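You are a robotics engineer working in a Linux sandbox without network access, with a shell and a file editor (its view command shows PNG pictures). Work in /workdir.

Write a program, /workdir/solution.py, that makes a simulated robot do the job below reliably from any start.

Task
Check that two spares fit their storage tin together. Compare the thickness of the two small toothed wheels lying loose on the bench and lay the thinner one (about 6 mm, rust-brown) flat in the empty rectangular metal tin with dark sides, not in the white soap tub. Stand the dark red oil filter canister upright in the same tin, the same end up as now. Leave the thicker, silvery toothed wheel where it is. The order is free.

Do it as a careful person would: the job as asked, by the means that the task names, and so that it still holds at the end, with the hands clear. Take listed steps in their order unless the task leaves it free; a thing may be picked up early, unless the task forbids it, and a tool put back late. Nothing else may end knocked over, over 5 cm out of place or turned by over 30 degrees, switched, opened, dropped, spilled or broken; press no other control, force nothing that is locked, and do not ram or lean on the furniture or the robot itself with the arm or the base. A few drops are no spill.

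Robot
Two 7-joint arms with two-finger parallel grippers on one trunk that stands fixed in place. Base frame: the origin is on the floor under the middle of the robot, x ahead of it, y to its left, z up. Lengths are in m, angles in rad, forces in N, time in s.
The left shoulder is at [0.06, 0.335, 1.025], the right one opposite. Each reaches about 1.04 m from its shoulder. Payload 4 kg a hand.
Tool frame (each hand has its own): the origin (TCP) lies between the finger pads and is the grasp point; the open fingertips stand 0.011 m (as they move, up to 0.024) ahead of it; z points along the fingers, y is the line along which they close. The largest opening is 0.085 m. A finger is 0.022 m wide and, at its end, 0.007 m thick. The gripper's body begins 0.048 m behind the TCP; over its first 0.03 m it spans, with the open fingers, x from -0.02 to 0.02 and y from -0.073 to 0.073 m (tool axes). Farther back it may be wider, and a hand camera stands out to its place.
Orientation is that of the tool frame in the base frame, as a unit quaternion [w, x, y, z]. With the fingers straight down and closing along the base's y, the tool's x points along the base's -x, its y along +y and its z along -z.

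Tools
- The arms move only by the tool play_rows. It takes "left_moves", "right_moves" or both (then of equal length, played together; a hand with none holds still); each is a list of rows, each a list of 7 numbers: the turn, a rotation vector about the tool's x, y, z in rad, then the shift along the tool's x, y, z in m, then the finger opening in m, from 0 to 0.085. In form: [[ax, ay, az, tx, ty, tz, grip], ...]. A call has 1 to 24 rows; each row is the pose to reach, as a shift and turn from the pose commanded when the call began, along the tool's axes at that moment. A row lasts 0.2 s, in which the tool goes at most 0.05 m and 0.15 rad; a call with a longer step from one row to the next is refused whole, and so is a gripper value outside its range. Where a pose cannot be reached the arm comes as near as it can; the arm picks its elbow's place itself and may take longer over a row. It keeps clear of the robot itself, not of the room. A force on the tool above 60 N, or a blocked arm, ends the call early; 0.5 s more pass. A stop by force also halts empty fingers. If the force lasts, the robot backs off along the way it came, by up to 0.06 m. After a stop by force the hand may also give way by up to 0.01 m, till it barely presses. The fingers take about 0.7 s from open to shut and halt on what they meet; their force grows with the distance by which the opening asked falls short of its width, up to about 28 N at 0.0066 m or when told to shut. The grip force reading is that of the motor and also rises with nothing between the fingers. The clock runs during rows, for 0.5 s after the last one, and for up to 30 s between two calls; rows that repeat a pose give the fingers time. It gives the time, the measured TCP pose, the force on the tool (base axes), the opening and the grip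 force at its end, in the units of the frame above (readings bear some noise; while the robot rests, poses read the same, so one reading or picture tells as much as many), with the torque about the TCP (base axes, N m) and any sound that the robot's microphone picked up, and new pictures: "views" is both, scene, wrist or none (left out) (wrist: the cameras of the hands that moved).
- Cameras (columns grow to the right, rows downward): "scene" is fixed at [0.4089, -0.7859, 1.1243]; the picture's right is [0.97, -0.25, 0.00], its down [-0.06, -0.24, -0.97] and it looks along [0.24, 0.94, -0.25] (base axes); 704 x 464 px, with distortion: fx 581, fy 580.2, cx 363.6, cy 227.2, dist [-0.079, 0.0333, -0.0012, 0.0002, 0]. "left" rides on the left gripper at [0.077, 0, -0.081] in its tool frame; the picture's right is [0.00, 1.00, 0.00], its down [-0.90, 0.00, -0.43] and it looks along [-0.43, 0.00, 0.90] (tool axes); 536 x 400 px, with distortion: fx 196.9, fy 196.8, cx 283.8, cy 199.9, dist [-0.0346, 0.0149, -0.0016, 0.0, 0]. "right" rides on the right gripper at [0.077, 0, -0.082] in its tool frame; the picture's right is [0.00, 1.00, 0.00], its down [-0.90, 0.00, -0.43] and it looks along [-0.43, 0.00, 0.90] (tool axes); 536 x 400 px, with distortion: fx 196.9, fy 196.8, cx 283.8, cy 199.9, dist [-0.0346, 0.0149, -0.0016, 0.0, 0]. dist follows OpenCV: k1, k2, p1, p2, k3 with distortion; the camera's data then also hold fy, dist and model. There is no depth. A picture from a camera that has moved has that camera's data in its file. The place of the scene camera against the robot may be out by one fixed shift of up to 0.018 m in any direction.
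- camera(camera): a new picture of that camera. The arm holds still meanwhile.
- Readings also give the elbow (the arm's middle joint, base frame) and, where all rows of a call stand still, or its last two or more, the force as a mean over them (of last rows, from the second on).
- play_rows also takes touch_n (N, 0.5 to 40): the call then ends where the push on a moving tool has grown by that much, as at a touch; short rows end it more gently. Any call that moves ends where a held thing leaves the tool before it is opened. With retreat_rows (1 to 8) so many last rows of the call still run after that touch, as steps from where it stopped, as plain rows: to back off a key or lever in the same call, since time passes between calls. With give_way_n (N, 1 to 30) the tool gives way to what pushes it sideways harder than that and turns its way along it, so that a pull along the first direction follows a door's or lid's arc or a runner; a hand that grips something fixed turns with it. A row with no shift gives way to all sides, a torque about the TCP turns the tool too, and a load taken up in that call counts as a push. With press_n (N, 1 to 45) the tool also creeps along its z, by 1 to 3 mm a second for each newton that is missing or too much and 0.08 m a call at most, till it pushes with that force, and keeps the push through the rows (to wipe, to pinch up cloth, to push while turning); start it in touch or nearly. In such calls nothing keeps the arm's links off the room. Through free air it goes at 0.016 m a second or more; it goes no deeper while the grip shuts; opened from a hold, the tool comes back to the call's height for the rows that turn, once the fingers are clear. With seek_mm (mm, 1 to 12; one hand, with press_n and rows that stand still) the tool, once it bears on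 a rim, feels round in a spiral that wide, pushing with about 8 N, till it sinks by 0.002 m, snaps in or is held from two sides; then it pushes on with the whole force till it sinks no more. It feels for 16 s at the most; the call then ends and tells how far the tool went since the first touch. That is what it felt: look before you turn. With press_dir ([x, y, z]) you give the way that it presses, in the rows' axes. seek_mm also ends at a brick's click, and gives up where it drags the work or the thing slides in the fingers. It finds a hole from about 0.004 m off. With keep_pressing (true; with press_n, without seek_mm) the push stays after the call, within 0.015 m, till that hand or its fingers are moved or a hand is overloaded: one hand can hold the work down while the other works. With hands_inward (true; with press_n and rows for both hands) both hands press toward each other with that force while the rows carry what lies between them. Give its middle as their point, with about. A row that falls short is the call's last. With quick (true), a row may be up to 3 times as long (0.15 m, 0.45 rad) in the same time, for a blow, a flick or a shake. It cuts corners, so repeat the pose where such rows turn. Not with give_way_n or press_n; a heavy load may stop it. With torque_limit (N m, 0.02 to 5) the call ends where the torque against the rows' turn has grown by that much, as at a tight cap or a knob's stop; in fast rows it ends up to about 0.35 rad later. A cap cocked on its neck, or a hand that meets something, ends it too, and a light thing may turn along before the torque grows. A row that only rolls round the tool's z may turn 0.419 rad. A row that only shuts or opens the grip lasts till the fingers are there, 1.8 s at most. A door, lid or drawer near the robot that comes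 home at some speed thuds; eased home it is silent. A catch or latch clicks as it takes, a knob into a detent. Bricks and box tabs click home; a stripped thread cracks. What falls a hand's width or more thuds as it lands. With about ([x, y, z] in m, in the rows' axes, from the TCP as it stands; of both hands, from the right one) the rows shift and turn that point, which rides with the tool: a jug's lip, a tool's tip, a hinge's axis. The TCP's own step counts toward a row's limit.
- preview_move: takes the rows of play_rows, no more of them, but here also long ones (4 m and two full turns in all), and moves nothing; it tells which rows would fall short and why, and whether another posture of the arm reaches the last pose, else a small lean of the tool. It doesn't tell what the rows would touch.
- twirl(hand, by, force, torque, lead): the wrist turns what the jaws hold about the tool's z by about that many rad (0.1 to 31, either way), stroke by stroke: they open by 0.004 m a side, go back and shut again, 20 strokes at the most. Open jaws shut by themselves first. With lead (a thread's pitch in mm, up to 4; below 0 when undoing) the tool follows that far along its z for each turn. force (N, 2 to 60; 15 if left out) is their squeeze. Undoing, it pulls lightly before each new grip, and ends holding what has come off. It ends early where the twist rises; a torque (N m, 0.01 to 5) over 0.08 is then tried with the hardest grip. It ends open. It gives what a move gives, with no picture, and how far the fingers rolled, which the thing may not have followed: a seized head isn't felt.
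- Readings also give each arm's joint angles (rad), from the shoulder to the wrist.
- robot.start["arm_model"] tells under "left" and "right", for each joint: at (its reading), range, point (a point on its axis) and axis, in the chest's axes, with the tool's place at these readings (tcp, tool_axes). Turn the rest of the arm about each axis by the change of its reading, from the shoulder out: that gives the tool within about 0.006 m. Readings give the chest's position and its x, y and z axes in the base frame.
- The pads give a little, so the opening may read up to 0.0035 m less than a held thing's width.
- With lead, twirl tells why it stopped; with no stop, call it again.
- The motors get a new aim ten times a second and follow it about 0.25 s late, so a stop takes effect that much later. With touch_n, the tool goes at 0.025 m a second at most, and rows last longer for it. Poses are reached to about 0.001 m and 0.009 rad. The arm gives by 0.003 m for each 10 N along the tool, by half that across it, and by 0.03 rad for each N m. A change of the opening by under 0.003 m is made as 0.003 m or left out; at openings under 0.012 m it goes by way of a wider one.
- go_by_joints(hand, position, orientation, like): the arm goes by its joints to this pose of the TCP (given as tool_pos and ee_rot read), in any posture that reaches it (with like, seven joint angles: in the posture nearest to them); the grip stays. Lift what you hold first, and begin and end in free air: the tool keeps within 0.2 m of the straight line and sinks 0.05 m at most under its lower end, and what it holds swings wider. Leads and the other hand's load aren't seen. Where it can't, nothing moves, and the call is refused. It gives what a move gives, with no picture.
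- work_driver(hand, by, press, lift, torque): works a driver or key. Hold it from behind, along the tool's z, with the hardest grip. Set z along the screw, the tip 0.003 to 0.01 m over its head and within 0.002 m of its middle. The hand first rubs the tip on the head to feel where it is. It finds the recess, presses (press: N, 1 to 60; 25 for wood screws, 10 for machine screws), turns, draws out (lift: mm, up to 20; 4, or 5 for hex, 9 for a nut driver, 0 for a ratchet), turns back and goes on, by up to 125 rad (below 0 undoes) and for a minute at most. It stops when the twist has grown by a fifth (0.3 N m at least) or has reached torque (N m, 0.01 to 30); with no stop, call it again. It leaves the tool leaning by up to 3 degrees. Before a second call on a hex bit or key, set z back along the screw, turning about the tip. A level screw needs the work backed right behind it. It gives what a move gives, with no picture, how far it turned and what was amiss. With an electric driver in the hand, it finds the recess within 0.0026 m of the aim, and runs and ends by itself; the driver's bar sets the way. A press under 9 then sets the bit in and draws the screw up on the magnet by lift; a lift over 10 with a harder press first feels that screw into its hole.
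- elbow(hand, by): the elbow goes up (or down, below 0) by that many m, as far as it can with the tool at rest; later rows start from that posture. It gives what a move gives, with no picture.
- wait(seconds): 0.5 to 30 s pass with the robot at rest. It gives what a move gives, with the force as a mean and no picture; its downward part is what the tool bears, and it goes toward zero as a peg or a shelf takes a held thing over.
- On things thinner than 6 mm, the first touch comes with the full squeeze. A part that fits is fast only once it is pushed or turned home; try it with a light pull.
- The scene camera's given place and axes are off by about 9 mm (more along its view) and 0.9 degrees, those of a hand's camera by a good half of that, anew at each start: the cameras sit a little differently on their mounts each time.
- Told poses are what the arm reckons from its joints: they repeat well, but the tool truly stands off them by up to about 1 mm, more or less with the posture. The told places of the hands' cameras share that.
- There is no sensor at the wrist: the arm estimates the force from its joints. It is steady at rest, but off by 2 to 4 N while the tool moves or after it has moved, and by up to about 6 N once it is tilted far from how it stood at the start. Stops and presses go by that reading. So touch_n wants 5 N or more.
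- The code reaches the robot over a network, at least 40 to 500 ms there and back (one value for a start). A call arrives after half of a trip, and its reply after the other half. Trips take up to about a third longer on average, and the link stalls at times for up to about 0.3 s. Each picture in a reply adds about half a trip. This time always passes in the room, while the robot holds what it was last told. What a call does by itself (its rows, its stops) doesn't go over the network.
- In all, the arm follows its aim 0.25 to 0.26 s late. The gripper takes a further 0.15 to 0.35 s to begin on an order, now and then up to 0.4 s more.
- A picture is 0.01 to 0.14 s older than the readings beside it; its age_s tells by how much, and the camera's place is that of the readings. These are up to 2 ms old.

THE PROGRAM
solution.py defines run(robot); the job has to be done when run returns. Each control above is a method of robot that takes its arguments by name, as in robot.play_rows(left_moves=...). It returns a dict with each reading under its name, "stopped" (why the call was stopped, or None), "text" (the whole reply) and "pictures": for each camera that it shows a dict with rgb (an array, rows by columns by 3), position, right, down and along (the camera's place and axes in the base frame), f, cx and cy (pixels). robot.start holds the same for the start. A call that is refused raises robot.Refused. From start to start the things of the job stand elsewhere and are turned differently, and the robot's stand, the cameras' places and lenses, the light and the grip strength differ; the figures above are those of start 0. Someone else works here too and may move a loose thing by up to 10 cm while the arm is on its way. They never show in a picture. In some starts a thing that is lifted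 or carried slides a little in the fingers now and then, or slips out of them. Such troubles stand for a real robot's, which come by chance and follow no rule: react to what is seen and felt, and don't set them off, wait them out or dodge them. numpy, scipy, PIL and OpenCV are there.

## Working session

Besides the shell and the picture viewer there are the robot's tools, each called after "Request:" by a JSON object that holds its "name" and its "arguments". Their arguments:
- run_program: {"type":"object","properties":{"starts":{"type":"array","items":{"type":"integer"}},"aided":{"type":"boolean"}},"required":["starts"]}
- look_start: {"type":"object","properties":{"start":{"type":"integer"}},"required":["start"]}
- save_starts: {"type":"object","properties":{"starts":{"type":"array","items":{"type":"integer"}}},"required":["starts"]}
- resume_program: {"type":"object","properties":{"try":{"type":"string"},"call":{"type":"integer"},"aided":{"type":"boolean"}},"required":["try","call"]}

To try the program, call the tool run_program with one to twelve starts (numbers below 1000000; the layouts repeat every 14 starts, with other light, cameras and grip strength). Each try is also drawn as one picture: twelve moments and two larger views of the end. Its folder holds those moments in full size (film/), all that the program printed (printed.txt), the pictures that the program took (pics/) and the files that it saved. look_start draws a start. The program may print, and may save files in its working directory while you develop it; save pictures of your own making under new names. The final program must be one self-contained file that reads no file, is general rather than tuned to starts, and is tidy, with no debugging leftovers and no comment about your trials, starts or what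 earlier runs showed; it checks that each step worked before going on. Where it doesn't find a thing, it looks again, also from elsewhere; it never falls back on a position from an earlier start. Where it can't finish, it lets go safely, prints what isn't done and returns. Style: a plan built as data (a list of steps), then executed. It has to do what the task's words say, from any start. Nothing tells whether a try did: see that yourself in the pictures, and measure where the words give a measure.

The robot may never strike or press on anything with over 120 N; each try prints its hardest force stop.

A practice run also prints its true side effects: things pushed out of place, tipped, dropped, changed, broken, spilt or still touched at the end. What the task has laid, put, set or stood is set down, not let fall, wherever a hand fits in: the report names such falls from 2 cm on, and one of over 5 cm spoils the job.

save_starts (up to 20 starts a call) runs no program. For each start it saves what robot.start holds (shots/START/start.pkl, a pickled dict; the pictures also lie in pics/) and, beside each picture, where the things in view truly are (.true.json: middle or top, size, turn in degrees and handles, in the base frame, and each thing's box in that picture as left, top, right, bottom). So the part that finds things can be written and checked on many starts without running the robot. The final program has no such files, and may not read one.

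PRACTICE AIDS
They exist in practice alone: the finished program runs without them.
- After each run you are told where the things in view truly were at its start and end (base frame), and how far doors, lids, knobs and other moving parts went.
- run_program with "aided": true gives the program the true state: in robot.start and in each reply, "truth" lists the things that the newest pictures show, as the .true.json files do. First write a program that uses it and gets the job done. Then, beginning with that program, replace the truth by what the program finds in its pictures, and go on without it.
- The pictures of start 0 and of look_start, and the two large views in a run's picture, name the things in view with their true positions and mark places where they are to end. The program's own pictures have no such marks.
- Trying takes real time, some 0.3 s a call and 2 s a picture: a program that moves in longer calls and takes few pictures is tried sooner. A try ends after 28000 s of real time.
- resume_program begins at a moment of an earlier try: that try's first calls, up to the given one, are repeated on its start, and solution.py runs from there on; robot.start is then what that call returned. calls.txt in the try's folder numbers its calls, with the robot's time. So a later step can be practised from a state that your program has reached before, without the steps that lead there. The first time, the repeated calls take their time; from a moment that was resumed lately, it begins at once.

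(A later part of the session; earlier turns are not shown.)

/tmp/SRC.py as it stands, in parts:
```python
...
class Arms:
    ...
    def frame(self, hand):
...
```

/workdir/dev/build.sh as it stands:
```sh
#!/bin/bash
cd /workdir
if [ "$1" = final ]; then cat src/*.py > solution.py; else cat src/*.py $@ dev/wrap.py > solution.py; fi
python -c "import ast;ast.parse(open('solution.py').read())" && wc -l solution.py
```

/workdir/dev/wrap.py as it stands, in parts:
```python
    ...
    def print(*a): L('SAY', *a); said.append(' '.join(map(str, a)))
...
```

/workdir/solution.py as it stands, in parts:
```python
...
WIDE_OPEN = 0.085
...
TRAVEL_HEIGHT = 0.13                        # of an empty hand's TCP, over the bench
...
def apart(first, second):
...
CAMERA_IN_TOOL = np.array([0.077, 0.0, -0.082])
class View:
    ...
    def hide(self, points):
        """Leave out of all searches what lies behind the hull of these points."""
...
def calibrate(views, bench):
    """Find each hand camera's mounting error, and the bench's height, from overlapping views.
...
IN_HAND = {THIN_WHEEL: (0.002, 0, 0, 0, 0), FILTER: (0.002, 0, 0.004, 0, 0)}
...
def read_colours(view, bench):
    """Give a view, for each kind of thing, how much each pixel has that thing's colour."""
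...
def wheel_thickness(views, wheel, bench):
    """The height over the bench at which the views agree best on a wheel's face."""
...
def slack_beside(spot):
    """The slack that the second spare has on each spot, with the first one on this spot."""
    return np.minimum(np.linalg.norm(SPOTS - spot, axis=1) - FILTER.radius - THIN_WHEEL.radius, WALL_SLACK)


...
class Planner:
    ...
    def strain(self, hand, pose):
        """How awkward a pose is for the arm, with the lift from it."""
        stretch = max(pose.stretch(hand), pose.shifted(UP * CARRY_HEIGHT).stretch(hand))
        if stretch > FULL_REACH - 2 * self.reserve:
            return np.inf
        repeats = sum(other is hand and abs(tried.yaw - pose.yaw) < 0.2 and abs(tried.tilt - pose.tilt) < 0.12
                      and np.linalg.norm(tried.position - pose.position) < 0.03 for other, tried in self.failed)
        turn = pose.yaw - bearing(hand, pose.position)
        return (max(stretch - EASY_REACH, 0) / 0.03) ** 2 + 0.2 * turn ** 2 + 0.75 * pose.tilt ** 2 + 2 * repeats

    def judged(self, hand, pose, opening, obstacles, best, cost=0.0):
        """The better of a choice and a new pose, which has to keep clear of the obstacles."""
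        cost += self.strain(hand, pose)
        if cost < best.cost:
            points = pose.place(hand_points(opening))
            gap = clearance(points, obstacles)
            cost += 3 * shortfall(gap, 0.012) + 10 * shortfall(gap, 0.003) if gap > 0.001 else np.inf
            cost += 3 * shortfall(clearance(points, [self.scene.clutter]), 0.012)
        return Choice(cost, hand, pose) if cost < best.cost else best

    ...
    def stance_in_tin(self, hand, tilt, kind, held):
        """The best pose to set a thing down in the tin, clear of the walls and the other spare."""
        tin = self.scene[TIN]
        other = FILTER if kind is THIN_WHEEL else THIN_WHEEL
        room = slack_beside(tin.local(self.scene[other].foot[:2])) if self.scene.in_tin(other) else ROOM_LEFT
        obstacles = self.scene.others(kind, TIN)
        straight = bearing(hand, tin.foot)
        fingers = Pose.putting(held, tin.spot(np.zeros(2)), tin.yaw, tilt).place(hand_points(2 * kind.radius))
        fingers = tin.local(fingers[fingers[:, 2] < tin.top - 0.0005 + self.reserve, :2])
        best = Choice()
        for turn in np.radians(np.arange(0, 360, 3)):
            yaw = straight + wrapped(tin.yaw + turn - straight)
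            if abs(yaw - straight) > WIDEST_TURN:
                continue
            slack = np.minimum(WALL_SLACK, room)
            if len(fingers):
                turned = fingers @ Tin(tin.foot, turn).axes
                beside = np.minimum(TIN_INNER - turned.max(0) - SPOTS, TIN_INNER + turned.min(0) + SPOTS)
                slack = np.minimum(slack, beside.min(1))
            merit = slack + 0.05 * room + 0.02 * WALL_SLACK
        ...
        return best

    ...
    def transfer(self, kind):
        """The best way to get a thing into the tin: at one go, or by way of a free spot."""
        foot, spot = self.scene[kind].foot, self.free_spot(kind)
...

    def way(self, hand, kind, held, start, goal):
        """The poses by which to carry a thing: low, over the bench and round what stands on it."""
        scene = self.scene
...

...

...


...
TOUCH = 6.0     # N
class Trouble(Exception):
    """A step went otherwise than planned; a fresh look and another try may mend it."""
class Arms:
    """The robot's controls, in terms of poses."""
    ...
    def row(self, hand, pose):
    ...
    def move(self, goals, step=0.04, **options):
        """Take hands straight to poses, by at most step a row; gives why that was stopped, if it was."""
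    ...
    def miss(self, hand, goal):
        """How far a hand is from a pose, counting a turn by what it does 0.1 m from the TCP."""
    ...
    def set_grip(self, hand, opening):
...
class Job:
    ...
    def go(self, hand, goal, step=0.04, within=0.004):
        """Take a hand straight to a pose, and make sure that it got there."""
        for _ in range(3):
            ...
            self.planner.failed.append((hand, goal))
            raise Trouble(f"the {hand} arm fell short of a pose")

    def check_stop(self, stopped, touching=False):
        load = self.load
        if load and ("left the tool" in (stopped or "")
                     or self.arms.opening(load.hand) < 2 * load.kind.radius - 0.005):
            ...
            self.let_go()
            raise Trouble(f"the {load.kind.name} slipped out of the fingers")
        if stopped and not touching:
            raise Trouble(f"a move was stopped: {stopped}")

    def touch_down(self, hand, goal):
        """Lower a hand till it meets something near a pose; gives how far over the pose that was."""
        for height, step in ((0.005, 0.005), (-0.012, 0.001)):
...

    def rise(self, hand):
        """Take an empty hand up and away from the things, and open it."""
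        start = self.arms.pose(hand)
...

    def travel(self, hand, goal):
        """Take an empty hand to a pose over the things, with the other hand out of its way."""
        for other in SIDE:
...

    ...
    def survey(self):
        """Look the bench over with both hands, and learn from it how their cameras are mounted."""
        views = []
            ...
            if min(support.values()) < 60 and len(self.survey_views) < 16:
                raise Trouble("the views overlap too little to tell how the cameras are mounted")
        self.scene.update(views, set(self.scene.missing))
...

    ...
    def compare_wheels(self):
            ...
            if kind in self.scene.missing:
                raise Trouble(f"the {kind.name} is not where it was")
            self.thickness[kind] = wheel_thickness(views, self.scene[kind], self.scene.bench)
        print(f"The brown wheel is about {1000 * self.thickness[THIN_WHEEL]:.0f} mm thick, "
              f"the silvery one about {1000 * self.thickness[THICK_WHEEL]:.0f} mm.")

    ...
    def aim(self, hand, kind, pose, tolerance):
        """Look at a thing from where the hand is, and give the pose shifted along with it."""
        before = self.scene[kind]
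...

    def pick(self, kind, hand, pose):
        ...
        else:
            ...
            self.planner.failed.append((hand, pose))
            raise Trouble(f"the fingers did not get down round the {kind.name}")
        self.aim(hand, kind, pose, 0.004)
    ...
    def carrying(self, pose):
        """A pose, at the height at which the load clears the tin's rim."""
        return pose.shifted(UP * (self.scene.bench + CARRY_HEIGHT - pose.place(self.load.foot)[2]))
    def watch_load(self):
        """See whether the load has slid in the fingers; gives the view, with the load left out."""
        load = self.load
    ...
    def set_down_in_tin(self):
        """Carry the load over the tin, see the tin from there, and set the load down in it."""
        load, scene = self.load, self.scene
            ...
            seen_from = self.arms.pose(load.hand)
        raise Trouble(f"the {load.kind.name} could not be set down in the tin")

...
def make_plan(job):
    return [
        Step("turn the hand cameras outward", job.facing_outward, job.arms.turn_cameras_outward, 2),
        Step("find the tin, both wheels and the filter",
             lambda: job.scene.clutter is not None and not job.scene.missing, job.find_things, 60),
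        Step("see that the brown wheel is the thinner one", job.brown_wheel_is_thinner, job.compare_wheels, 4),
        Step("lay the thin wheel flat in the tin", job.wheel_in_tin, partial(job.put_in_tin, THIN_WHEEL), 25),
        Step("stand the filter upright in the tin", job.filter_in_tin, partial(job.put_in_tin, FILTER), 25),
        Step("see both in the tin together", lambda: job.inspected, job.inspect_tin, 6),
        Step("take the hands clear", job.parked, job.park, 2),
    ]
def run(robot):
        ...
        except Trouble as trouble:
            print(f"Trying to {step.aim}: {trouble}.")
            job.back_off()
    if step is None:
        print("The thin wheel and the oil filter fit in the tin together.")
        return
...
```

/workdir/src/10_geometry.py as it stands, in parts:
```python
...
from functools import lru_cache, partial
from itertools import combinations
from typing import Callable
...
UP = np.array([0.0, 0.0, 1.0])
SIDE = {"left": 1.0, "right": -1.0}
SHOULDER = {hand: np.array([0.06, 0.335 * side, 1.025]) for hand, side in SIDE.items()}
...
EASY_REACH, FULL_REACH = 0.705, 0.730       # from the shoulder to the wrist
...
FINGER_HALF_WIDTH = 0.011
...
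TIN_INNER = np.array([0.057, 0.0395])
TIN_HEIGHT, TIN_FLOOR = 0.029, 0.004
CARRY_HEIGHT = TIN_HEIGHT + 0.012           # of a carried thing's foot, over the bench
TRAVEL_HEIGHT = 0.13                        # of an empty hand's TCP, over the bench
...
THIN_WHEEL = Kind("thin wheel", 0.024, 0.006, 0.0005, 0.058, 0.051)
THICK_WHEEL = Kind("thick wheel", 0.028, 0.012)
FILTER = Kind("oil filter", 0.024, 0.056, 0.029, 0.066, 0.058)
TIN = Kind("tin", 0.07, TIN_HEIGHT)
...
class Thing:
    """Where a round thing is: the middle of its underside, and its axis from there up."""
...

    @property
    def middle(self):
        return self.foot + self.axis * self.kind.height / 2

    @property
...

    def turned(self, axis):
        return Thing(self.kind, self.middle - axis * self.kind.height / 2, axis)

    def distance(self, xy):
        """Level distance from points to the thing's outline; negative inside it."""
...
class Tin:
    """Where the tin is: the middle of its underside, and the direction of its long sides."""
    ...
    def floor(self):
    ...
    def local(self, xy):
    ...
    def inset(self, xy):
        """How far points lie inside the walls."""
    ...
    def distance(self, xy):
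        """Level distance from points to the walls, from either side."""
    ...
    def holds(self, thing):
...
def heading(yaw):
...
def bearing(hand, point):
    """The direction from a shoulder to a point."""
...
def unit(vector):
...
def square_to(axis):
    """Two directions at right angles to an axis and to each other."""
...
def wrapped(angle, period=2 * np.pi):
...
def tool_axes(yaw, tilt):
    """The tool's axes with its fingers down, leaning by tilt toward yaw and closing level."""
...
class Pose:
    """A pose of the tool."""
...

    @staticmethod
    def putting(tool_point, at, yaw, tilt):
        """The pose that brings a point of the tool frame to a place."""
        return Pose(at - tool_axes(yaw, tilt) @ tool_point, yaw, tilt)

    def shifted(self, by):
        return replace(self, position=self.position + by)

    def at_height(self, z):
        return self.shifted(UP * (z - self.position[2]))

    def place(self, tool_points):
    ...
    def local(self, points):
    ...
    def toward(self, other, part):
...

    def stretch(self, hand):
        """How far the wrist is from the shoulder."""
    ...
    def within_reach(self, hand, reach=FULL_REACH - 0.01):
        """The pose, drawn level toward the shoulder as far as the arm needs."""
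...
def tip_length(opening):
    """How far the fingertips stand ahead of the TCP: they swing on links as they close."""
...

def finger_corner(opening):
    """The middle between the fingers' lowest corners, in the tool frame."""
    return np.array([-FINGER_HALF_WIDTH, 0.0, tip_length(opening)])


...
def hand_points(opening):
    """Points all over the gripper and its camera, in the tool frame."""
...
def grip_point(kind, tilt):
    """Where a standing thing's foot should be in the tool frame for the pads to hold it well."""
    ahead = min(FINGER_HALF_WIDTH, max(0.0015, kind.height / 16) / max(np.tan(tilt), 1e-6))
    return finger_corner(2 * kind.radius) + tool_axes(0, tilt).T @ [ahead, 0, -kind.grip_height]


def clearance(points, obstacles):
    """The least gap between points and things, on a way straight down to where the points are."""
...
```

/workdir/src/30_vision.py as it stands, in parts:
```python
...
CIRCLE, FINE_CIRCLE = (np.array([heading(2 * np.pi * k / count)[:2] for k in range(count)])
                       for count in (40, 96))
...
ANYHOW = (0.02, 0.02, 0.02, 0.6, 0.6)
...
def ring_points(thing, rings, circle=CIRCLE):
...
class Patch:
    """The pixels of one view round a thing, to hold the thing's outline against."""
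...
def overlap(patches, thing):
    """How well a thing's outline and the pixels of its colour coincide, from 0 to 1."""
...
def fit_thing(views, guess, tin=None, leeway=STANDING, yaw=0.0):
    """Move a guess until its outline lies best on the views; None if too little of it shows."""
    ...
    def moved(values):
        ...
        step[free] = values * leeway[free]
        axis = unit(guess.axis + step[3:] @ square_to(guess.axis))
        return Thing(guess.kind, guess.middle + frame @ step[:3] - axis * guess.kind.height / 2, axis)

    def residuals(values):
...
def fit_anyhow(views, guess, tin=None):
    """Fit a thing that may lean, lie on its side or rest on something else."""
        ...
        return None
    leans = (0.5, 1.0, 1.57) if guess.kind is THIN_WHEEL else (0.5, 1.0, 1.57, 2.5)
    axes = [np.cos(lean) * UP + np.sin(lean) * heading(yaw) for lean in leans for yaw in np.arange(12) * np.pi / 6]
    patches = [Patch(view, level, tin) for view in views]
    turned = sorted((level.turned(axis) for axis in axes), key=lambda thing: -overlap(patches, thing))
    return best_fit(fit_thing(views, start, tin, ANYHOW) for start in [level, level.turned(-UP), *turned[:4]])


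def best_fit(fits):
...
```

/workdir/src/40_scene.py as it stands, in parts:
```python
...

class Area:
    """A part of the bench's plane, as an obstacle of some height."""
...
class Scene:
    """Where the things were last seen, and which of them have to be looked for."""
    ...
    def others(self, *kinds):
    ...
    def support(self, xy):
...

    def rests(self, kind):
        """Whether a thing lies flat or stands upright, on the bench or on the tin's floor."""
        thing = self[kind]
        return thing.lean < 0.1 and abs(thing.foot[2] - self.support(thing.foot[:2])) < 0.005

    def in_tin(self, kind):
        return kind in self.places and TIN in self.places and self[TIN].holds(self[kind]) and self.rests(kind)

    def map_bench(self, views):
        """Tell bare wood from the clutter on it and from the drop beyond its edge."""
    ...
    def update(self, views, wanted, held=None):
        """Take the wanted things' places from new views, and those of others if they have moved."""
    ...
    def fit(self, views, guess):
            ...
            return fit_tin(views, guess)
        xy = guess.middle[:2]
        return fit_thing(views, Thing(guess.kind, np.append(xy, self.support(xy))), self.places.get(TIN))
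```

```bash
cd /workdir && cp -r src /tmp/src_v2 && python - <<'EOF'
def sub(p,pairs):
    s=open(p).read()
    for a,b in pairs:
        assert s.count(a)==1,(p,a,s.count(a))
        s=s.replace(a,b)
    open(p,'w').write(s)
sub('src/10_geometry.py',[
('''    @property
    def middle(self):
        return self.foot + self.axis * self.kind.height / 2
''','''    @staticmethod
    def around(kind, middle, axis=UP):
        return Thing(kind, middle - axis * kind.height / 2, axis)

    @property
    def middle(self):
        return self.foot + self.axis * self.kind.height / 2
'''),
('''    def turned(self, axis):
        return Thing(self.kind, self.middle - axis * self.kind.height / 2, axis)

''',''),
('''    def at_height(self, z):
        return self.shifted(UP * (z - self.position[2]))
''','''    def at_height(self, z, tool_point=np.zeros(3)):
        """The pose, raised or lowered to bring a point of the tool frame to a height."""
        return self.shifted(UP * (z - self.place(tool_point)[2]))
'''),
('''def finger_corner(opening):
    """The middle between the fingers' lowest corners, in the tool frame."""
    return np.array([-FINGER_HALF_WIDTH, 0.0, tip_length(opening)])
''','''def finger_corner(opening, tilt):
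    """The middle between the fingers' lowest corners, in the tool frame."""
    return np.array([-np.copysign(FINGER_HALF_WIDTH, tilt), 0.0, tip_length(opening)])
'''),
('''    """Where a standing thing's foot should be in the tool frame for the pads to hold it well."""
    ahead = min(FINGER_HALF_WIDTH, max(0.0015, kind.height / 16) / max(np.tan(tilt), 1e-6))
    return finger_corner(2 * kind.radius) + tool_axes(0, tilt).T @ [ahead, 0, -kind.grip_height]
''','''    """Where a standing thing's middle should be in the tool frame for the pads to hold it well."""
    ahead = min(FINGER_HALF_WIDTH, max(0.0015, kind.height / 16) / max(np.tan(tilt), 1e-6))
    from_corner = np.array([ahead, 0, kind.height / 2 - kind.grip_height])
    return finger_corner(2 * kind.radius, tilt) + from_corner @ tool_axes(0, tilt)
'''),
('''CARRY_HEIGHT = TIN_HEIGHT + 0.012           # of a carried thing's foot, over the bench''',
 '''CARRY_HEIGHT = TIN_HEIGHT + 0.012           # of a carried thing's foot, over the bench'''),
])
sub('src/30_vision.py',[
('''        axis = unit(guess.axis + step[3:] @ square_to(guess.axis))
        return Thing(guess.kind, guess.middle + frame @ step[:3] - axis * guess.kind.height / 2, axis)
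''','''        axis = unit(guess.axis + step[3:] @ square_to(guess.axis))
        return Thing.around(guess.kind, guess.middle + frame @ step[:3], axis)
'''),
('''    leans = (0.5, 1.0, 1.57) if guess.kind is THIN_WHEEL else (0.5, 1.0, 1.57, 2.5)
    axes = [np.cos(lean) * UP + np.sin(lean) * heading(yaw) for lean in leans for yaw in np.arange(12) * np.pi / 6]
    patches = [Patch(view, level, tin) for view in views]
    turned = sorted((level.turned(axis) for axis in axes), key=lambda thing: -overlap(patches, thing))
    return best_fit(fit_thing(views, start, tin, ANYHOW) for start in [level, level.turned(-UP), *turned[:4]])
''','''    leans = (0.5, 1.0, 1.57) if guess.kind is THIN_WHEEL else (0.5, 1.0, 1.57, 2.1, 2.6, 3.1)
    starts = [Thing.around(guess.kind, level.middle, np.cos(lean) * UP + np.sin(lean) * heading(yaw))
              for lean in leans for yaw in np.arange(12) * np.pi / 6]
    patches = [Patch(view, level, tin) for view in views]
    starts.sort(key=lambda start: -overlap(patches, start))
    fit = best_fit(fit_thing(views, start, tin, ANYHOW) for start in [level, *starts[:5]])
    if fit and fit.kind is THIN_WHEEL and fit.axis[2] < 0:
        return replace(Thing.around(fit.kind, fit.middle, -fit.axis), match=fit.match)
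    return fit
'''),
])
sub('src/40_scene.py',[
('''    def rests(self, kind):
        """Whether a thing lies flat or stands upright, on the bench or on the tin's floor."""
        thing = self[kind]
        return thing.lean < 0.1 and abs(thing.foot[2] - self.support(thing.foot[:2])) < 0.005

    def in_tin(self, kind):
        return kind in self.places and TIN in self.places and self[TIN].holds(self[kind]) and self.rests(kind)
''','''    def raised(self, thing):
        """How far a level thing is over the bench or the tin's floor."""
        return thing.middle[2] - thing.kind.height / 2 - self.support(thing.middle[:2])

    def sees(self, kind):
        return kind not in self.missing

    def is_level(self, kind):
        return kind in self.places and self[kind].lean < LEVEL

    def rests(self, kind):
        """Whether a thing lies flat or stands upright, on the bench or on the tin's floor."""
        return self.is_level(kind) and self.raised(self[kind]) < 0.005

    def over_tin(self, kind):
        return kind in self.places and TIN in self.places and self[TIN].inset(self[kind].middle[:2]) > 0

    def in_tin(self, kind):
        return self.over_tin(kind) and self.rests(kind) and self[TIN].holds(self[kind])
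'''),
('''        xy = guess.middle[:2]
        return fit_thing(views, Thing(guess.kind, np.append(xy, self.support(xy))), self.places.get(TIN))
''','''        tin, xy = self.places.get(TIN), guess.middle[:2]
        if len(views) == 1 and (guess.lean > LEVEL or self.raised(guess) > 0.005):
            return fit_thing(views, guess, tin)
        resting = fit_thing(views, Thing(guess.kind, np.append(xy, self.support(xy))), tin)
        if len(views) == 1 or guess.kind is THICK_WHEEL or resting is None or resting.match < 0.25:
            return resting
        free = fit_anyhow(views, resting, tin)
        gain = free.match - resting.match if free else 0.0
        if gain > 0.03 and free.lean > ASKEW[free.kind]:
            return free
        if gain > 0.06 and self.raised(free) > 0.012:
            return replace(Thing.around(free.kind, free.middle), match=free.match)
        return resting
'''),
('''class Area:''','''LEVEL = 0.1
ASKEW = {THIN_WHEEL: 0.35, FILTER: 0.15}    # the least lean that can be told from none


class Area:'''),
])
EOF
cat > src/50_planner.py <<'EOF'


# ------------------------------------------------------------------ choosing the hand and its poses

# Places for the middle of either spare in the tin's own axes, and the slack that each leaves
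# to the walls and for the other spare.
SPOTS = np.mgrid[-33:34, -15:16].reshape(2, -1).T / 1000
WALL_SLACK = np.min(TIN_INNER - np.abs(SPOTS), axis=1) - FILTER.radius

WIDEST_TURN = np.radians(100)       # of the hand's yaw from the line of the arm
TURNS = sorted(np.linspace(-WIDEST_TURN, WIDEST_TURN, 31), key=abs)
TILTS = np.radians(np.arange(0, 55, 3))
ALL_TILTS = np.radians(np.arange(-36, 61, 4))
TURNING_GRIP = np.array([0.0, 0.0, 0.013])      # the middle of a filter that is to be turned


def slack_beside(spot):
    """The slack that the second spare has on each spot, with the first one on this spot."""
    between = np.linalg.norm(SPOTS - spot, axis=1) - FILTER.radius - THIN_WHEEL.radius
    return np.minimum(between, WALL_SLACK)


ROOM_LEFT = np.array([slack_beside(spot).max() for spot in SPOTS])


@dataclass(frozen=True)
class Choice:
    """A pose for a hand, how wide the fingers are in it, and how awkward it is."""
    cost: float = np.inf
    hand: str = None
    pose: Pose = None
    opening: float = None


@dataclass(frozen=True)
class Transfer:
    """The poses in which to take a thing and to put it on the bench; with no place, in the tin."""
    cost: float = np.inf
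    pick: Choice = None
    place: Pose = None


def cheapest(choices):
    return min(choices, key=lambda choice: choice.cost)


def shortfall(gap, wanted):
    return (np.maximum(wanted - gap, 0) / wanted) ** 2


class Planner:
    def __init__(self, scene):
        self.scene = scene
        self.failed = []        # poses that did not work out, as (hand, pose)
        self.reserve = 0.0      # of reach and of room, kept back while planning ahead

    def strain(self, hand, pose):
        """How awkward a pose is for the arm, with the lift from it."""
        stretch = max(pose.stretch(hand), pose.shifted(UP * CARRY_HEIGHT).stretch(hand))
        if stretch > FULL_REACH - 2 * self.reserve:
            return np.inf
        failures = sum(other == hand and tried.is_like(pose) for other, tried in self.failed)
        turn = pose.yaw - bearing(hand, pose.position)
        return ((max(stretch - EASY_REACH, 0) / 0.03) ** 2 + 0.2 * turn ** 2
                + 0.75 * pose.tilt ** 2 + 2 * failures)

    def judged(self, hand, pose, opening, obstacles, best=Choice(), cost=0.0):
        """The better of a choice and a new pose, which has to keep clear of the obstacles."""
        cost += self.strain(hand, pose)
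        if cost < best.cost:
            points = pose.place(hand_points(opening))
            gap = clearance(points, obstacles)
            cost += 3 * shortfall(gap, 0.012) + 10 * shortfall(gap, 0.003) if gap > 0.001 else np.inf
            cost += 3 * shortfall(clearance(points, [self.scene.clutter]), 0.012)
        return Choice(cost, hand, pose, opening) if cost < best.cost else best

    def stance(self, hand, tilt, kind, middle, held, opening):
        """The best pose in which the point held of the tool frame is at a thing's middle."""
        best = Choice()
        for turn in TURNS:
            pose = Pose.putting(held, middle, bearing(hand, middle) + turn, tilt)
            best = self.judged(hand, pose, opening, self.scene.others(kind), best)
        return best

    def stance_in_tin(self, hand, tilt, kind, held):
        """The best pose to set a thing down in the tin, clear of the walls and the other spare."""
        scene, tin = self.scene, self.scene[TIN]
        other = FILTER if kind is THIN_WHEEL else THIN_WHEEL
        room = slack_beside(tin.local(scene[other].middle[:2])) if scene.over_tin(other) else ROOM_LEFT
        straight, half = bearing(hand, tin.foot), UP * kind.height / 2
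        central = Pose.putting(held, tin.spot(np.zeros(2)) + half, tin.yaw, tilt)
        fingers = central.place(hand_points(2 * kind.radius))
        fingers = tin.local(fingers[fingers[:, 2] < tin.top - 0.0005 + self.reserve, :2])
        best = Choice()
        for turn in np.radians(np.arange(0, 360, 3)):
            yaw = straight + wrapped(tin.yaw + turn - straight)
            if abs(yaw - straight) > WIDEST_TURN:
                continue
            slack = np.minimum(WALL_SLACK, room)
            if len(fingers):
                turned = fingers @ Tin(tin.foot, turn).axes
                beside = np.minimum(TIN_INNER - turned.max(0) - SPOTS, TIN_INNER + turned.min(0) + SPOTS)
                slack = np.minimum(slack, beside.min(1))
            merit = slack + 0.05 * room + 0.02 * WALL_SLACK
            for end in (SPOTS[:, 0] > 0, SPOTS[:, 0] < 0):
                spot = np.argmax(np.where(end, merit, -1))
                if slack[spot] > self.reserve / 2:
                    pose = Pose.putting(held, tin.spot(SPOTS[spot]) + half, yaw, tilt)
                    best = self.judged(hand, pose, kind.release, scene.others(kind, TIN), best,
                                       6 * shortfall(slack[spot], 0.005))
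        return best

    def room_at(self, kind, xy):
        """How far places are from all that is in a thing's way, and from the bench's edge."""
        scene = self.scene
        areas = scene.others(kind) + [scene.clutter, scene.off_bench]
        return np.min([area.distance(xy) for area in areas], axis=0)

    def free_spot(self, kind):
        """Where a thing's middle would be on a spot of bare bench that both hands get at easily."""
        scene, cells = self.scene, self.scene.grid.xy[::5, ::5].reshape(-1, 2)
        gaps = self.room_at(kind, cells) * (scene[TIN].inset(cells) < 0)
        reach = np.max([np.linalg.norm(cells - at[:2], axis=1) for at in SHOULDER.values()], axis=0)
        best = cells[np.argmin(reach + 2 * shortfall(gaps, 0.08))]
        return np.append(best, scene.bench + kind.height / 2)

    def transfer(self, kind):
        """The best way to get a thing into the tin: at one go, or by way of a free spot."""
        middle, spot = self.scene[kind].middle, self.free_spot(kind)
        opening = kind.release + 0.003 if self.scene.in_tin(kind) else kind.approach
        direct, to_spot, from_spot = [], [], []
        self.reserve = 0.002
        for hand, tilt in product(SIDE, TILTS):
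            held = grip_point(kind, tilt)
            pick = self.stance(hand, tilt, kind, middle, held, opening)
            on_spot = self.stance(hand, tilt, kind, spot, held, kind.approach)
            in_tin = self.stance_in_tin(hand, tilt, kind, held)
            direct.append(Transfer(pick.cost + in_tin.cost, pick))
            to_spot.append(Transfer(pick.cost + on_spot.cost, pick, on_spot.pose))
            from_spot.append(on_spot.cost + in_tin.cost)
        self.reserve = 0.0
        relay = cheapest(to_spot)
        return cheapest(direct + [replace(relay, cost=relay.cost + min(from_spot) + 2)])

    def righting(self):
        """The best way to stand the filter on a free spot, however it lies.

        Where the wrist cannot turn it so far at one go, it is laid there with its cap toward the arm.
        """
        thing, spot = self.scene[FILTER], self.free_spot(FILTER)
        obstacles, transfers = self.scene.others(FILTER), [Transfer()]
        for hand in SIDE:
            def poses_at(middle):
                return [Pose.putting(TURNING_GRIP, middle, bearing(hand, middle) + turn, tilt)
                        for turn, tilt in product(TURNS, ALL_TILTS)]

            places = poses_at(spot)
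            costs = np.array([self.judged(hand, pose, FILTER.approach, obstacles).cost for pose in places])
            frames = np.array([pose.axes for pose in places])
            for pose in poses_at(thing.middle):
                axis = thing.axis @ pose.axes
                if 0.06 < abs(axis[1]) < 0.985:
                    continue
                by_ends = abs(axis[1]) > 0.5
                width = FILTER.height if by_ends else 2 * FILTER.radius
                pick = self.judged(hand, pose, width + 0.012, obstacles, cost=0.5 * by_ends)
                caps = frames @ unit(axis * ([0, 1, 0] if by_ends else [1, 0, 1]))
                lying = 10 + 2 * caps @ heading(bearing(hand, spot))
                total = costs + np.select([caps[:, 2] > 0.999, np.abs(caps[:, 2]) < 0.04], [0, lying], np.inf)
                transfers.append(Transfer(pick.cost + total.min(), pick, places[total.argmin()]))
        return cheapest(transfers)

    def roomier_spot(self, kind):
        """A place near a thing, on its side of the tin's walls, that leaves it the most room."""
        scene = self.scene
        spots = scene[kind].middle[:2] + np.concatenate([0.025 * CIRCLE, 0.035 * CIRCLE])
        spots = spots[(scene[TIN].inset(spots) > 0) == scene.over_tin(kind)]
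        room = self.room_at(kind, spots) - 0.05 * np.linalg.norm(spots - scene[TIN].foot[:2], axis=1)
        return spots[np.argmax(room)]

    def stroke(self, kind, to):
        """The poses in which the shut fingertips meet a thing's middle, and leave it at a place."""
        scene, thing = self.scene, self.scene[kind]
        thickness = min(kind.height, 2 * kind.radius)
        start = thing.middle + UP * thickness / 2
        end = np.append(to, scene.support(to) + thickness - 0.003)
        strokes = []
        for hand, tilt, turn in product(SIDE, TILTS[::2], TURNS):
            tip, yaw = finger_corner(0.0, tilt) * [min(tilt / 0.1, 1), 1, 1], bearing(hand, start) + turn
            ends = [self.judged(hand, Pose.putting(tip, at, yaw, tilt), 0.0, scene.others(kind))
                    for at in (start, end)]
            strokes.append(Transfer(ends[0].cost + ends[1].cost + 2 * tilt, ends[0], ends[1].pose))
        return cheapest(strokes)

    def way(self, hand, kind, held, start, goal):
        """The poses by which to carry a thing: low, over the bench and round what stands on it."""
        scene = self.scene
        tall = [thing for thing in scene.others(kind) if thing.top > scene.bench + TIN_HEIGHT + 0.005]
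        no_landing = [(scene.off_bench, 30), (scene.clutter, 10)]
        no_landing += [(thing, 2) for thing in scene.others(kind) if not scene.in_tin(thing.kind)]
        underside = held + ring_points(Thing.around(kind, np.zeros(3)), [(0, kind.radius)])[::4] @ start.axes
        body = np.concatenate([hand_points(2 * kind.radius)[::5], underside])

        aside = np.cross(UP, goal.position - start.position)
        aside /= max(np.linalg.norm(aside), 0.05)
        over = [pose.shifted(UP * (FILTER.height - TIN_HEIGHT)).within_reach(hand) for pose in (start, goal)]
        ways = [[goal], over + [goal]]
        ways += [[start.toward(goal, part).shifted(aside * offset), goal]
                 for part in (0.2, 0.5, 0.8) for offset in np.linspace(-0.18, 0.18, 12)]

        def cost(way):
            poses = [a.toward(b, part) for a, b in zip([start] + way, way) for part in np.linspace(0, 1, 16)]
            if max(pose.stretch(hand) for pose in poses) > FULL_REACH + 0.003:
                return np.inf
            path = np.array([pose.place(held) for pose in poses])
            risk = 30 * shortfall(np.array([clearance(pose.place(body), tall) for pose in poses]), 0.012)
            risk += 10 * (path[:, 2] > path[0, 2] + 0.01)
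            for area, weight in no_landing:
                risk += weight * shortfall(area.distance(path[:, :2]), kind.radius + 0.015)
            return np.linalg.norm(np.diff(path, axis=0), axis=1) @ (1 + risk[1:])

        return min(ways, key=cost)
EOF
python - <<'EOF'
p='/workdir/src/10_geometry.py';s=open(p).read()
s=s.replace("from itertools import combinations","from itertools import combinations, product")
s=s.replace('''    def stretch(self, hand):''','''    def is_like(self, other):
        return (np.linalg.norm(self.position - other.position) < 0.03
                and abs(self.yaw - other.yaw) < 0.2 and abs(self.tilt - other.tilt) < 0.12)

    def stretch(self, hand):''')
open(p,'w').write(s)
EOF
grep -h "SEEN thin" runs/011_*/log.txt | tail -3; for r in runs/011_*; do grep -h "SEEN tin" $r/log.txt | tail -1 | cut -c1-90; done | head -3
```

```text
 144.3    SEEN thin wheel [ 0.7895 -0.1594  0.8028] match 0.69 lean 0 err [ 0.5  0.6 -0.2] 0
 175.7    SEEN thin wheel [0.8659 0.2373 0.8068] match 0.76 lean 0 err [-0.1  0.3 -0.2] 0
 229.8    SEEN thin wheel [0.8661 0.237  0.8068] match 0.79 lean 0 err [ 0.1 -0.  -0.2] 0
 139.8    SEEN tin [0.8082 0.1202 0.814 ] match 0.45 yaw 121.3 err [ 0.2  0.2 -0. ] 0
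 132.7    SEEN tin [ 0.8114 -0.0567  0.8143] match 0.39 yaw 176.1 err [-0.6 -0.7  0.3] 0
 166.8    SEEN tin [ 0.8381 -0.0187  0.8158] match 0.59 yaw 79.0 err [ 0.1 -0.7  1.8] 0
```

```bash
cd /workdir && python - <<'EOF'
p='/workdir/src/50_planner.py';s=open(p).read()
a='''        thickness = min(kind.height, 2 * kind.radius)
        start = thing.middle + UP * thickness / 2
        end = np.append(to, scene.support(to) + thickness - 0.003)
'''
b='''        start = np.append(thing.middle[:2], (thing.middle[2] + thing.top) / 2)
        end = np.append(to, scene.support(to) + min(kind.height, 2 * kind.radius) - 0.003)
'''
assert a in s
s=s.replace(a,b)
s=s.replace('"""The poses in which the shut fingertips meet a thing\'s middle, and leave it at a place."""','"""The poses between which the shut fingertips, pressed on a thing, drag it to a place."""')
open(p,'w').write(s)
EOF
cat > src/70_job.py <<'EOF'


# ------------------------------------------------------------------ the job

# Camera places for looking the bench over: x, y of the left and of the right camera, height
# over the bench, and the hands' yaw and tilt.  The second round looks from elsewhere.
SURVEYS = (((0.72, 0.22, -0.22, 0.33, 0.0, 0.38), (0.78, 0.33, -0.15, 0.26, 0.79, 0.21),
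            (0.78, 0.22, -0.22, 0.24, 0.0, 0.63), (0.78, 0.15, -0.33, 0.26, -0.79, 0.28)),
           ((0.62, 0.36, -0.12, 0.27, 0.3, 0.45), (0.80, 0.42, -0.42, 0.27, 0.0, 0.55),
            (0.62, 0.12, -0.36, 0.27, -0.3, 0.45), (0.84, 0.14, -0.14, 0.25, 0.0, 0.6)))
# Camera places for a close look, from the point looked at: along the arm's line and across it.
SIDE_BY_SIDE = ((-0.045, -0.06), (-0.045, 0.06))
ALL_ROUND = ((-0.11, 0.0), (0.02, -0.09), (0.02, 0.09))
PARKED = {hand: Pose(np.array([0.45, 0.45 * side, 1.05]), 0.0, 0.35) for hand, side in SIDE.items()}
SQUEEZE = 0.008         # how much narrower than a thing the fingers are told to shut


@dataclass
class Load:
    """What a hand holds: its middle and axis in the tool frame, and where it showed at first."""
    hand: str
    kind: Kind
    middle: np.ndarray
    axis: np.ndarray
    release: float
    shown: np.ndarray = None

    def at(self, pose):
        return Thing.around(self.kind, pose.place(self.middle), pose.axes @ self.axis)


class Job:
    def __init__(self, robot):
        self.arms = Arms(robot)
        self.scene = Scene()
        self.planner = Planner(self.scene)
        self.mounts = {hand: np.zeros(6) for hand in SIDE}
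        self.survey_views = []
        self.load = None
        self.thickness = {}
        self.inspected = False

    # -------------------------------------------------------------- moving

    def go(self, hand, goal, step=0.04, within=0.004):
        """Take a hand straight to a pose, and make sure that it got there."""
        for _ in range(3):
            self.check_stop(self.arms.move({hand: goal}, step))
            if self.arms.miss(hand, goal) < within:
                return
        if self.arms.miss(hand, goal) > max(within, 0.003):
            self.planner.failed.append((hand, goal))
            raise Trouble(f"the {hand} arm fell short of a pose")

    def check_stop(self, stopped, touching=False):
        load = self.load
        if load and ("left the tool" in (stopped or "")
                     or self.arms.opening(load.hand) < 2 * load.kind.radius - 0.005):
            self.let_go()
            raise Trouble(f"the {load.kind.name} slipped out of the fingers")
        if stopped and not touching:
            raise Trouble(f"a move was stopped: {stopped}")

    def touch_down(self, hand, goal):
        """Lower a hand till it meets something near a pose; gives how far over the pose that was."""
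        for height, step in ((0.005, 0.005), (-0.012, 0.001)):
            stopped = self.arms.move({hand: goal.shifted(UP * height)}, step, touch_n=TOUCH)
            self.check_stop(stopped, touching=True)
            if stopped:
                break
        return self.arms.pose(hand).position[2] - goal.position[2]

    def rise(self, hand):
        """Take an empty hand up and away from the things, and open it."""
        start = self.arms.pose(hand)
        for height, step in ((0.07, 0.01), (TRAVEL_HEIGHT, 0.03)):
            if self.arms.pose(hand).position[2] < self.scene.bench + height - 0.02:
                self.arms.move({hand: start.at_height(self.scene.bench + height)}, step)
        self.arms.grip[hand] = WIDE_OPEN

    def travel(self, hand, goal):
        """Take an empty hand to a pose over the things, with the other hand out of its way."""
        for other in SIDE:
            if other != hand and self.arms.miss(other, PARKED[other]) > 0.03:
                self.rise(other)
                self.arms.move({other: PARKED[other]})
        self.go(hand, goal.within_reach(hand), within=0.02)

    def park(self):
        for hand in SIDE:
            self.rise(hand)
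        self.arms.move(PARKED)

    def parked(self):
        return all(self.arms.miss(hand, PARKED[hand]) < 0.05 for hand in SIDE)

    def facing_outward(self):
        return all(abs(self.arms.pose(hand).yaw) < 2.9 for hand in SIDE)

    # -------------------------------------------------------------- looking

    def view(self, hand):
        view = self.arms.view(hand, self.mounts[hand])
        read_colours(view, self.scene.bench)
        return view

    def views_of(self, point, offsets=SIDE_BY_SIDE):
        """Close views of a point, by the hand that is nearer or already at work."""
        hand = min(SIDE, key=lambda hand: np.linalg.norm(point - SHOULDER[hand])
                   + 0.06 * (self.arms.miss(hand, PARKED[hand]) < 0.03))
        yaw, views = bearing(hand, point), []
        for along, across in offsets:
            camera = point + along * heading(yaw) + across * heading(yaw + np.pi / 2)
            camera[2] = self.scene.bench + 0.235
            self.travel(hand, Pose.putting(CAMERA_IN_TOOL, camera, yaw, 0.62))
            views.append(self.view(hand))
        return views

    def survey(self):
        """Look the bench over with both hands, and learn from it how their cameras are mounted."""
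        scene, views = self.scene, []
        for x, left, right, height, yaw, tilt in SURVEYS[len(self.survey_views) // 8 % 2]:
            cameras = np.array([[x, y, scene.bench + height] for y in (left, right)])
            self.check_stop(self.arms.move({hand: Pose.putting(CAMERA_IN_TOOL, at, yaw, tilt).within_reach(hand)
                                            for hand, at in zip(SIDE, cameras)}))
            views += [self.view(hand) for hand in SIDE]
        self.survey_views += views
        if not scene.is_mapped():
            self.mounts, scene.bench, support = calibrate(self.survey_views, scene.bench)
            for view in self.survey_views:
                read_colours(view, scene.bench)
            if min(support.values()) < 60 and len(self.survey_views) < 16:
                raise Trouble("the views overlap too little to tell how the cameras are mounted")
        scene.update(views, set(scene.missing))
        if not scene.is_mapped() and scene.missing <= {THICK_WHEEL}:
            scene.map_bench(self.survey_views)

    def inspect(self, *kinds, offsets=SIDE_BY_SIDE):
        """Take a close look at things; at the tin and what is in it too, if they are near it."""
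        scene = self.scene
        point = np.mean([scene[kind].middle for kind in kinds], axis=0)
        views = self.views_of(point, offsets)
        if np.linalg.norm(point - scene[TIN].middle) < 0.09:
            kinds = {TIN, *kinds, *filter(scene.over_tin, (THIN_WHEEL, FILTER))}
        scene.update(views, kinds)
        return views

    def find(self, kind):
        """Look for a thing where it was, then from all round that place, then all over the bench."""
        scene = self.scene
        for offsets in (SIDE_BY_SIDE, ALL_ROUND):
            if kind in scene.places and not scene.sees(kind):
                self.inspect(kind, offsets=offsets)
        if not scene.sees(kind):
            self.survey()
        if not scene.sees(kind) and kind is THIN_WHEEL and scene.filter_by_wheel():
            self.stand_filter_aside()
        elif not scene.sees(kind):
            raise Trouble(f"the {kind.name} is not to be seen")

    def compare_wheels(self):
        for kind in (THICK_WHEEL, THIN_WHEEL):
            self.find(kind)
            views = self.inspect(kind)
            if not self.scene.sees(kind):
                raise Trouble(f"the {kind.name} is not where it was")
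            self.thickness[kind] = wheel_thickness(views, self.scene[kind], self.scene.bench)
        print(f"The brown wheel is about {1000 * self.thickness[THIN_WHEEL]:.0f} mm thick, "
              f"the silvery one about {1000 * self.thickness[THICK_WHEEL]:.0f} mm.")

    def brown_wheel_is_thinner(self):
        return self.thickness.get(THIN_WHEEL, np.inf) < self.thickness.get(THICK_WHEEL, 0)

    def inspect_tin(self):
        self.inspect(THIN_WHEEL, FILTER)
        self.inspected = True

    def aim(self, hand, kind, pose, tolerance):
        """Look at a thing from where the hand is, and give the pose shifted along with it."""
        before = self.scene[kind]
        self.scene.update([self.view(hand)], {kind})
        if not self.scene.sees(kind) or apart(self.scene[kind], before) > tolerance:
            self.scene.missing.add(kind)
            raise Trouble(f"the {kind.name} is not where it was")
        return pose.shifted((self.scene[kind].middle - before.middle) * [1, 1, 0])

    def watch_load(self):
        """See whether the load has slid in the fingers; gives the view, with the load left out."""
        load, kind = self.load, self.load.kind
        view, pose = self.view(load.hand), self.arms.pose(load.hand)
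        self.check_stop(None)
        thing = load.at(pose)
        fit = fit_thing([view], thing, leeway=IN_HAND[kind], yaw=pose.yaw)
        if fit and fit.match > 0.5:
            shown = pose.local(fit.middle)
            if load.shown is None:
                load.shown = shown
            elif np.linalg.norm(shown - load.shown) > 0.0018:
                load.middle, load.shown = load.middle + shown - load.shown, shown
        view.hide(ring_points(thing, [(height, kind.radius + 0.002) for height in (0, kind.height)]))
        return view

    # -------------------------------------------------------------- handling

    def approach(self, kind, choice):
        """Bring the fingertips just over a thing, looking at it on the way; gives the pose to go to."""
        hand, pose, bench = choice.hand, choice.pose, self.scene.bench
        self.arms.grip[hand] = choice.opening
        self.travel(hand, pose.at_height(bench + TRAVEL_HEIGHT + 0.02))
        pose = self.aim(hand, kind, pose, 0.008)
        height = max(self.scene[kind].top, bench + FILTER.height) + 0.01
        hover = pose.at_height(height, finger_corner(choice.opening, pose.tilt))
        self.go(hand, hover.within_reach(hand, FULL_REACH), within=0.0015)
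        self.inspected = False
        return self.aim(hand, kind, pose, 0.005)

    def grasp(self, kind, choice, release):
        """Go down round a thing and grip it."""
        hand, off = choice.hand, 0.0
        pose = self.approach(kind, choice)
        if kind is THIN_WHEEL and self.scene.rests(kind):
            # The fingers lengthen as they shut, so feel the surface and back off by that much.
            touching = pose.at_height(self.scene[kind].foot[2], finger_corner(choice.opening, pose.tilt))
            self.go(hand, touching.shifted(UP * 0.035), step=0.02, within=0.0015)
            off = self.touch_down(hand, touching)
            if abs(off) < 0.0035:
                pose = pose.shifted(UP * off)
                self.go(hand, pose, within=0.0015)
        else:
            self.check_stop(self.arms.move({hand: pose}, 0.005, touch_n=TOUCH), touching=True)
        if self.arms.miss(hand, pose) > 0.003:
            self.scene.missing.add(kind)
            self.planner.failed.append((hand, pose))
            raise Trouble(f"the fingers did not get down round the {kind.name}")
        self.aim(hand, kind, pose, 0.004)
        self.arms.set_grip(hand, 2 * kind.radius - SQUEEZE)
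        thing, pose = self.scene[kind], self.arms.pose(hand)
        middle = pose.local(thing.middle + UP * off) * [1, 0, 1]
        self.load = Load(hand, kind, middle, thing.axis @ pose.axes, release)
        self.check_stop(None)

    def carrying(self, pose):
        """A pose, at the height at which the load clears the tin's rim."""
        load = self.load
        return pose.at_height(self.scene.bench + CARRY_HEIGHT + load.kind.height / 2, load.middle)

    def lift(self):
        self.go(self.load.hand, self.carrying(self.arms.pose(self.load.hand)), step=0.01)

    def carry(self, goal):
        load = self.load
        start = self.arms.pose(load.hand)
        for pose in self.planner.way(load.hand, load.kind, load.middle, start, self.carrying(goal)):
            self.go(load.hand, pose, step=0.02, within=0.0015)

    def let_go(self):
        """Open the fingers and take them up; the load is then to be looked for under them."""
        load, self.load = self.load, None
        xy = load.at(self.arms.pose(load.hand)).middle[:2]
        self.scene.places[load.kind] = Thing(load.kind, np.append(xy, self.scene.support(xy)))
        self.scene.missing.add(load.kind)
        self.arms.set_grip(load.hand, load.release)
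        self.rise(load.hand)

    def set_down(self, goal, leeway):
        """Lower the load, and let go if it came to rest near the height expected; else lift it."""
        if self.touch_down(self.load.hand, goal) > leeway:
            self.planner.failed.append((self.load.hand, goal))
            self.lift()
            return False
        self.let_go()
        return True

    def set_down_on_bench(self, goal):
        self.carry(goal)
        if not self.set_down(goal, 0.015):
            raise Trouble(f"the {self.load.kind.name} could not be set down on the bench")

    def set_down_in_tin(self):
        """Carry the load over the tin, see the tin from there, and set the load down in it."""
        load, scene = self.load, self.scene
        tilt, seen_from = self.arms.pose(load.hand).tilt, None
        for _ in range(8):
            goal = self.planner.stance_in_tin(load.hand, tilt, load.kind, load.middle).pose
            if goal is None:
                break
            self.carry(goal)
            if seen_from and self.arms.miss(load.hand, seen_from) < 0.008 and self.set_down(goal, 0.0045):
                return
            scene.update([self.watch_load()], {TIN}, held=load.kind)
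            if not scene.sees(TIN):
                break
            seen_from = self.arms.pose(load.hand)
        raise Trouble(f"the {load.kind.name} could not be set down in the tin")

    def put_in_tin(self, kind):
        """Take a thing to the tin; if no hand can as things stand, make room for it."""
        transfer = self.planner.transfer(kind)
        if transfer.cost == np.inf:
            self.make_room(kind)
            return
        self.grasp(kind, transfer.pick, kind.release)
        self.watch_load()
        self.lift()
        self.watch_load()
        if transfer.place:
            self.set_down_on_bench(transfer.place)
        else:
            self.set_down_in_tin()

    def make_room(self, kind):
        if self.scene.over_tin(FILTER) or kind is THIN_WHEEL and self.scene.filter_by_wheel():
            self.stand_filter_aside()
        elif kind is THIN_WHEEL:
            self.drag(THIN_WHEEL, self.planner.roomier_spot(THIN_WHEEL))
        else:
            self.drag_wheel_to_end()

    def drag(self, kind, to):
        """Press the shut fingertips on a thing and draw it to a place, where it then lies flat."""
        stroke = self.planner.stroke(kind, to)
        if stroke.cost == np.inf:
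            raise Trouble(f"no hand can get at the {kind.name}")
        hand = stroke.pick.hand
        start = self.approach(kind, stroke.pick)
        self.scene.missing.add(kind)
        self.touch_down(hand, start)
        self.arms.move({hand: stroke.place}, 0.003, touch_n=3 * TOUCH)
        self.rise(hand)

    def drag_wheel_to_end(self):
        if self.scene.over_tin(FILTER):
            self.stand_filter_aside()
            return
        tin = self.scene[TIN]
        end = np.copysign(SPOTS.max() - 0.002, tin.local(self.scene[THIN_WHEEL].middle[:2])[0])
        self.drag(THIN_WHEEL, tin.spot(np.array([end, 0.0]))[:2])

    def flatten_wheel(self):
        """Draw the wheel off what it leans on, if a look from all round shows that it does."""
        self.inspect(THIN_WHEEL, offsets=ALL_ROUND)
        if self.scene.sees(THIN_WHEEL) and not self.scene.is_level(THIN_WHEEL):
            self.make_room(THIN_WHEEL)

    def right_filter(self):
        """Stand the filter up, if a look from all round shows that it does not stand."""
        self.inspect(FILTER, offsets=ALL_ROUND)
        if self.scene.sees(FILTER) and not self.scene.rests(FILTER):
            self.stand_filter_aside()

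    def stand_filter_aside(self):
        transfer = self.planner.righting()
        if transfer.cost == np.inf:
            self.drag(FILTER, self.planner.roomier_spot(FILTER))
            return
        self.grasp(FILTER, transfer.pick, transfer.pick.opening + 0.004)
        self.lift()
        self.set_down_on_bench(transfer.place)

    def back_off(self):
        """Set down whatever is held, on a free spot if that can be done, and raise the hands."""
        load = self.load
        if load:
            spot, pose = self.planner.free_spot(load.kind), self.arms.pose(load.hand)
            goal = self.planner.stance(load.hand, pose.tilt, load.kind, spot, load.middle, load.release).pose
            with suppress(Trouble):
                if goal:
                    self.lift()
                    self.set_down_on_bench(goal)
            with suppress(Trouble):
                if self.load:
                    self.set_down(self.arms.pose(load.hand).at_height(spot[2], load.middle), np.inf)
        if self.load:
            self.let_go()
        for hand in SIDE:
            self.rise(hand)


# ------------------------------------------------------------------ the plan

MOST_ACTS = 150


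@dataclass
class Step:
    """Something to bring about, how to tell that it holds, and how often to try in a row."""
    aim: str
    holds: Callable[[], bool]
    act: Callable[[], None]
    tries: int
    needed: bool = True
    tried: int = 0


def make_plan(job):
    scene = job.scene

    def see(kind):
        return Step(f"see where the {kind.name} is", partial(scene.sees, kind), partial(job.find, kind), 4)

    return [
        Step("turn the hand cameras outward", job.facing_outward, job.arms.turn_cameras_outward, 2),
        Step("find the tin, the wheels and the filter", scene.is_mapped, job.survey, 4),
        Step("see that the brown wheel is the thinner one", job.brown_wheel_is_thinner, job.compare_wheels, 4,
             needed=False),
        see(TIN),
        see(FILTER),
        Step("have the filter standing", partial(scene.rests, FILTER), job.right_filter, 16),
        see(THIN_WHEEL),
        Step("have the thin wheel lying level", partial(scene.is_level, THIN_WHEEL), job.flatten_wheel, 8),
        Step("lay the thin wheel flat in the tin", partial(scene.in_tin, THIN_WHEEL),
             partial(job.put_in_tin, THIN_WHEEL), 20),
        Step("leave room beside the wheel", job.planner.room_for_filter, job.drag_wheel_to_end, 3, needed=False),
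        Step("stand the filter upright in the tin", scene.both_in_tin, partial(job.put_in_tin, FILTER), 20),
        Step("see both in the tin together", lambda: job.inspected, job.inspect_tin, 3),
        Step("take the hands clear", job.parked, job.park, 2),
    ]


def next_step(plan):
    """The first step that does not hold, passing over those not needed that are out of tries."""
    for step in plan:
        if step.holds():
            step.tried = 0
        elif step.needed or step.tried < step.tries:
            return step
    return None


def run(robot):
    job = Job(robot)
    plan = make_plan(job)
    for _ in range(MOST_ACTS):
        step = next_step(plan)
        if step is None or step.tried == step.tries:
            break
        step.tried += 1
        try:
            step.act()
        except Trouble as trouble:
            print(f"Trying to {step.aim}: {trouble}.")
            job.back_off()
    if not job.parked():
        job.park()
    undone = [step.aim for step in plan if not step.holds()]
    print(f"Not done: {'; '.join(undone)}." if undone else "The thin wheel and the oil filter fit in the tin together.")
EOF
python - <<'EOF'
def sub(p,pairs):
    s=open(p).read()
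    for a,b in pairs:
        assert s.count(a)==1,(p,a,s.count(a))
        s=s.replace(a,b)
    open(p,'w').write(s)
sub('/workdir/src/40_scene.py',[
('''    def map_bench(self, views):''','''    def both_in_tin(self):
        if not (self.in_tin(THIN_WHEEL) and self.in_tin(FILTER)):
            return False
        return self[THIN_WHEEL].distance(self[FILTER].middle[:2]) > FILTER.radius - 0.004

    def filter_by_wheel(self):
        return apart(self[FILTER], self[THIN_WHEEL]) < 0.09

    def is_mapped(self):
        return self.clutter is not None

    def map_bench(self, views):'''),
])
sub('/workdir/src/50_planner.py',[
('''    def room_at(self, kind, xy):''','''    def room_for_filter(self):
        scene = self.scene
        if scene.both_in_tin() or not scene.in_tin(THIN_WHEEL):
            return scene.both_in_tin()
        return slack_beside(scene[TIN].local(scene[THIN_WHEEL].middle[:2])).max() > 0.003

    def room_at(self, kind, xy):'''),
])
EOF
dev/build.sh final; cat dev/t_plan.py; python -m pyflakes solution.py 2>&1 | head
```

```text
1639 solution.py
from data import *
for r in RUNS[:14]:
    V,m,b,sup=load(r)
    S=[v for v in V if v.tag=='survey'];t0=time.time()
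    for v in S: read_colours(v,b)
    sc=Scene();sc.bench=b;sc.update(S,set(KINDS));sc.map_bench(S);t1=time.time()
    P=Planner(sc);T=P.transfer(THIN_WHEEL);t2=time.time()
    p=T.pick.pose;held=grip_point(THIN_WHEEL,p.tilt);q=P.stance_in_tin(T.pick.hand,p.tilt,THIN_WHEEL,held);t3=time.time()
    way=P.way(T.pick.hand,THIN_WHEEL,held,p.shifted(UP*0.041),q.pose.shifted(UP*0.037));t4=time.time()
    print(r[9:],[k.name for k in sc.missing],[round(float(np.linalg.norm(sc[k].foot-true_thing(S[-1],k).foot))*1000,1) for k in NAMES],T.pick.hand,round(T.cost,2),T.spot,np.round(np.degrees([p.tilt,p.yaw,q.pose.yaw])),np.round(sc[TIN].local(q.pose.place(held)[:2])*1000),len(way),np.round(np.diff([t0,t1,t2,t3,t4]),2))
    im=np.dstack([mean_top_view(S,[v.rgb[...,c].copy() for v in S],sc.grid,b)[0] for c in range(3)])
    im[sc.clutter.gaps<0]=im[sc.clutter.gaps<0]*0.5+[120,0,0];im[sc.off_bench.gaps<0]=im[sc.off_bench.gaps<0]*0.5+[0,0,120];im=np.ascontiguousarray(np.uint8(im))
    px=lambda x: np.int32((np.array(x)[...,:2]-sc.grid.origin)/0.002)[...,::-1]
    cv2.polylines(im,[px([w.place(held) for w in [p]+way]).copy()],False,(0,255,0));cv2.circle(im,tuple(map(int,px(P.free_spot(THIN_WHEEL)))),12,(255,255,0))
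    globals().setdefault('ims',[]).append(label(im[::-1,::-1],r[9:]))
mont(ims,3,'/tmp/a.jpg',0.85)
python3.13: No module named pyflakes
```

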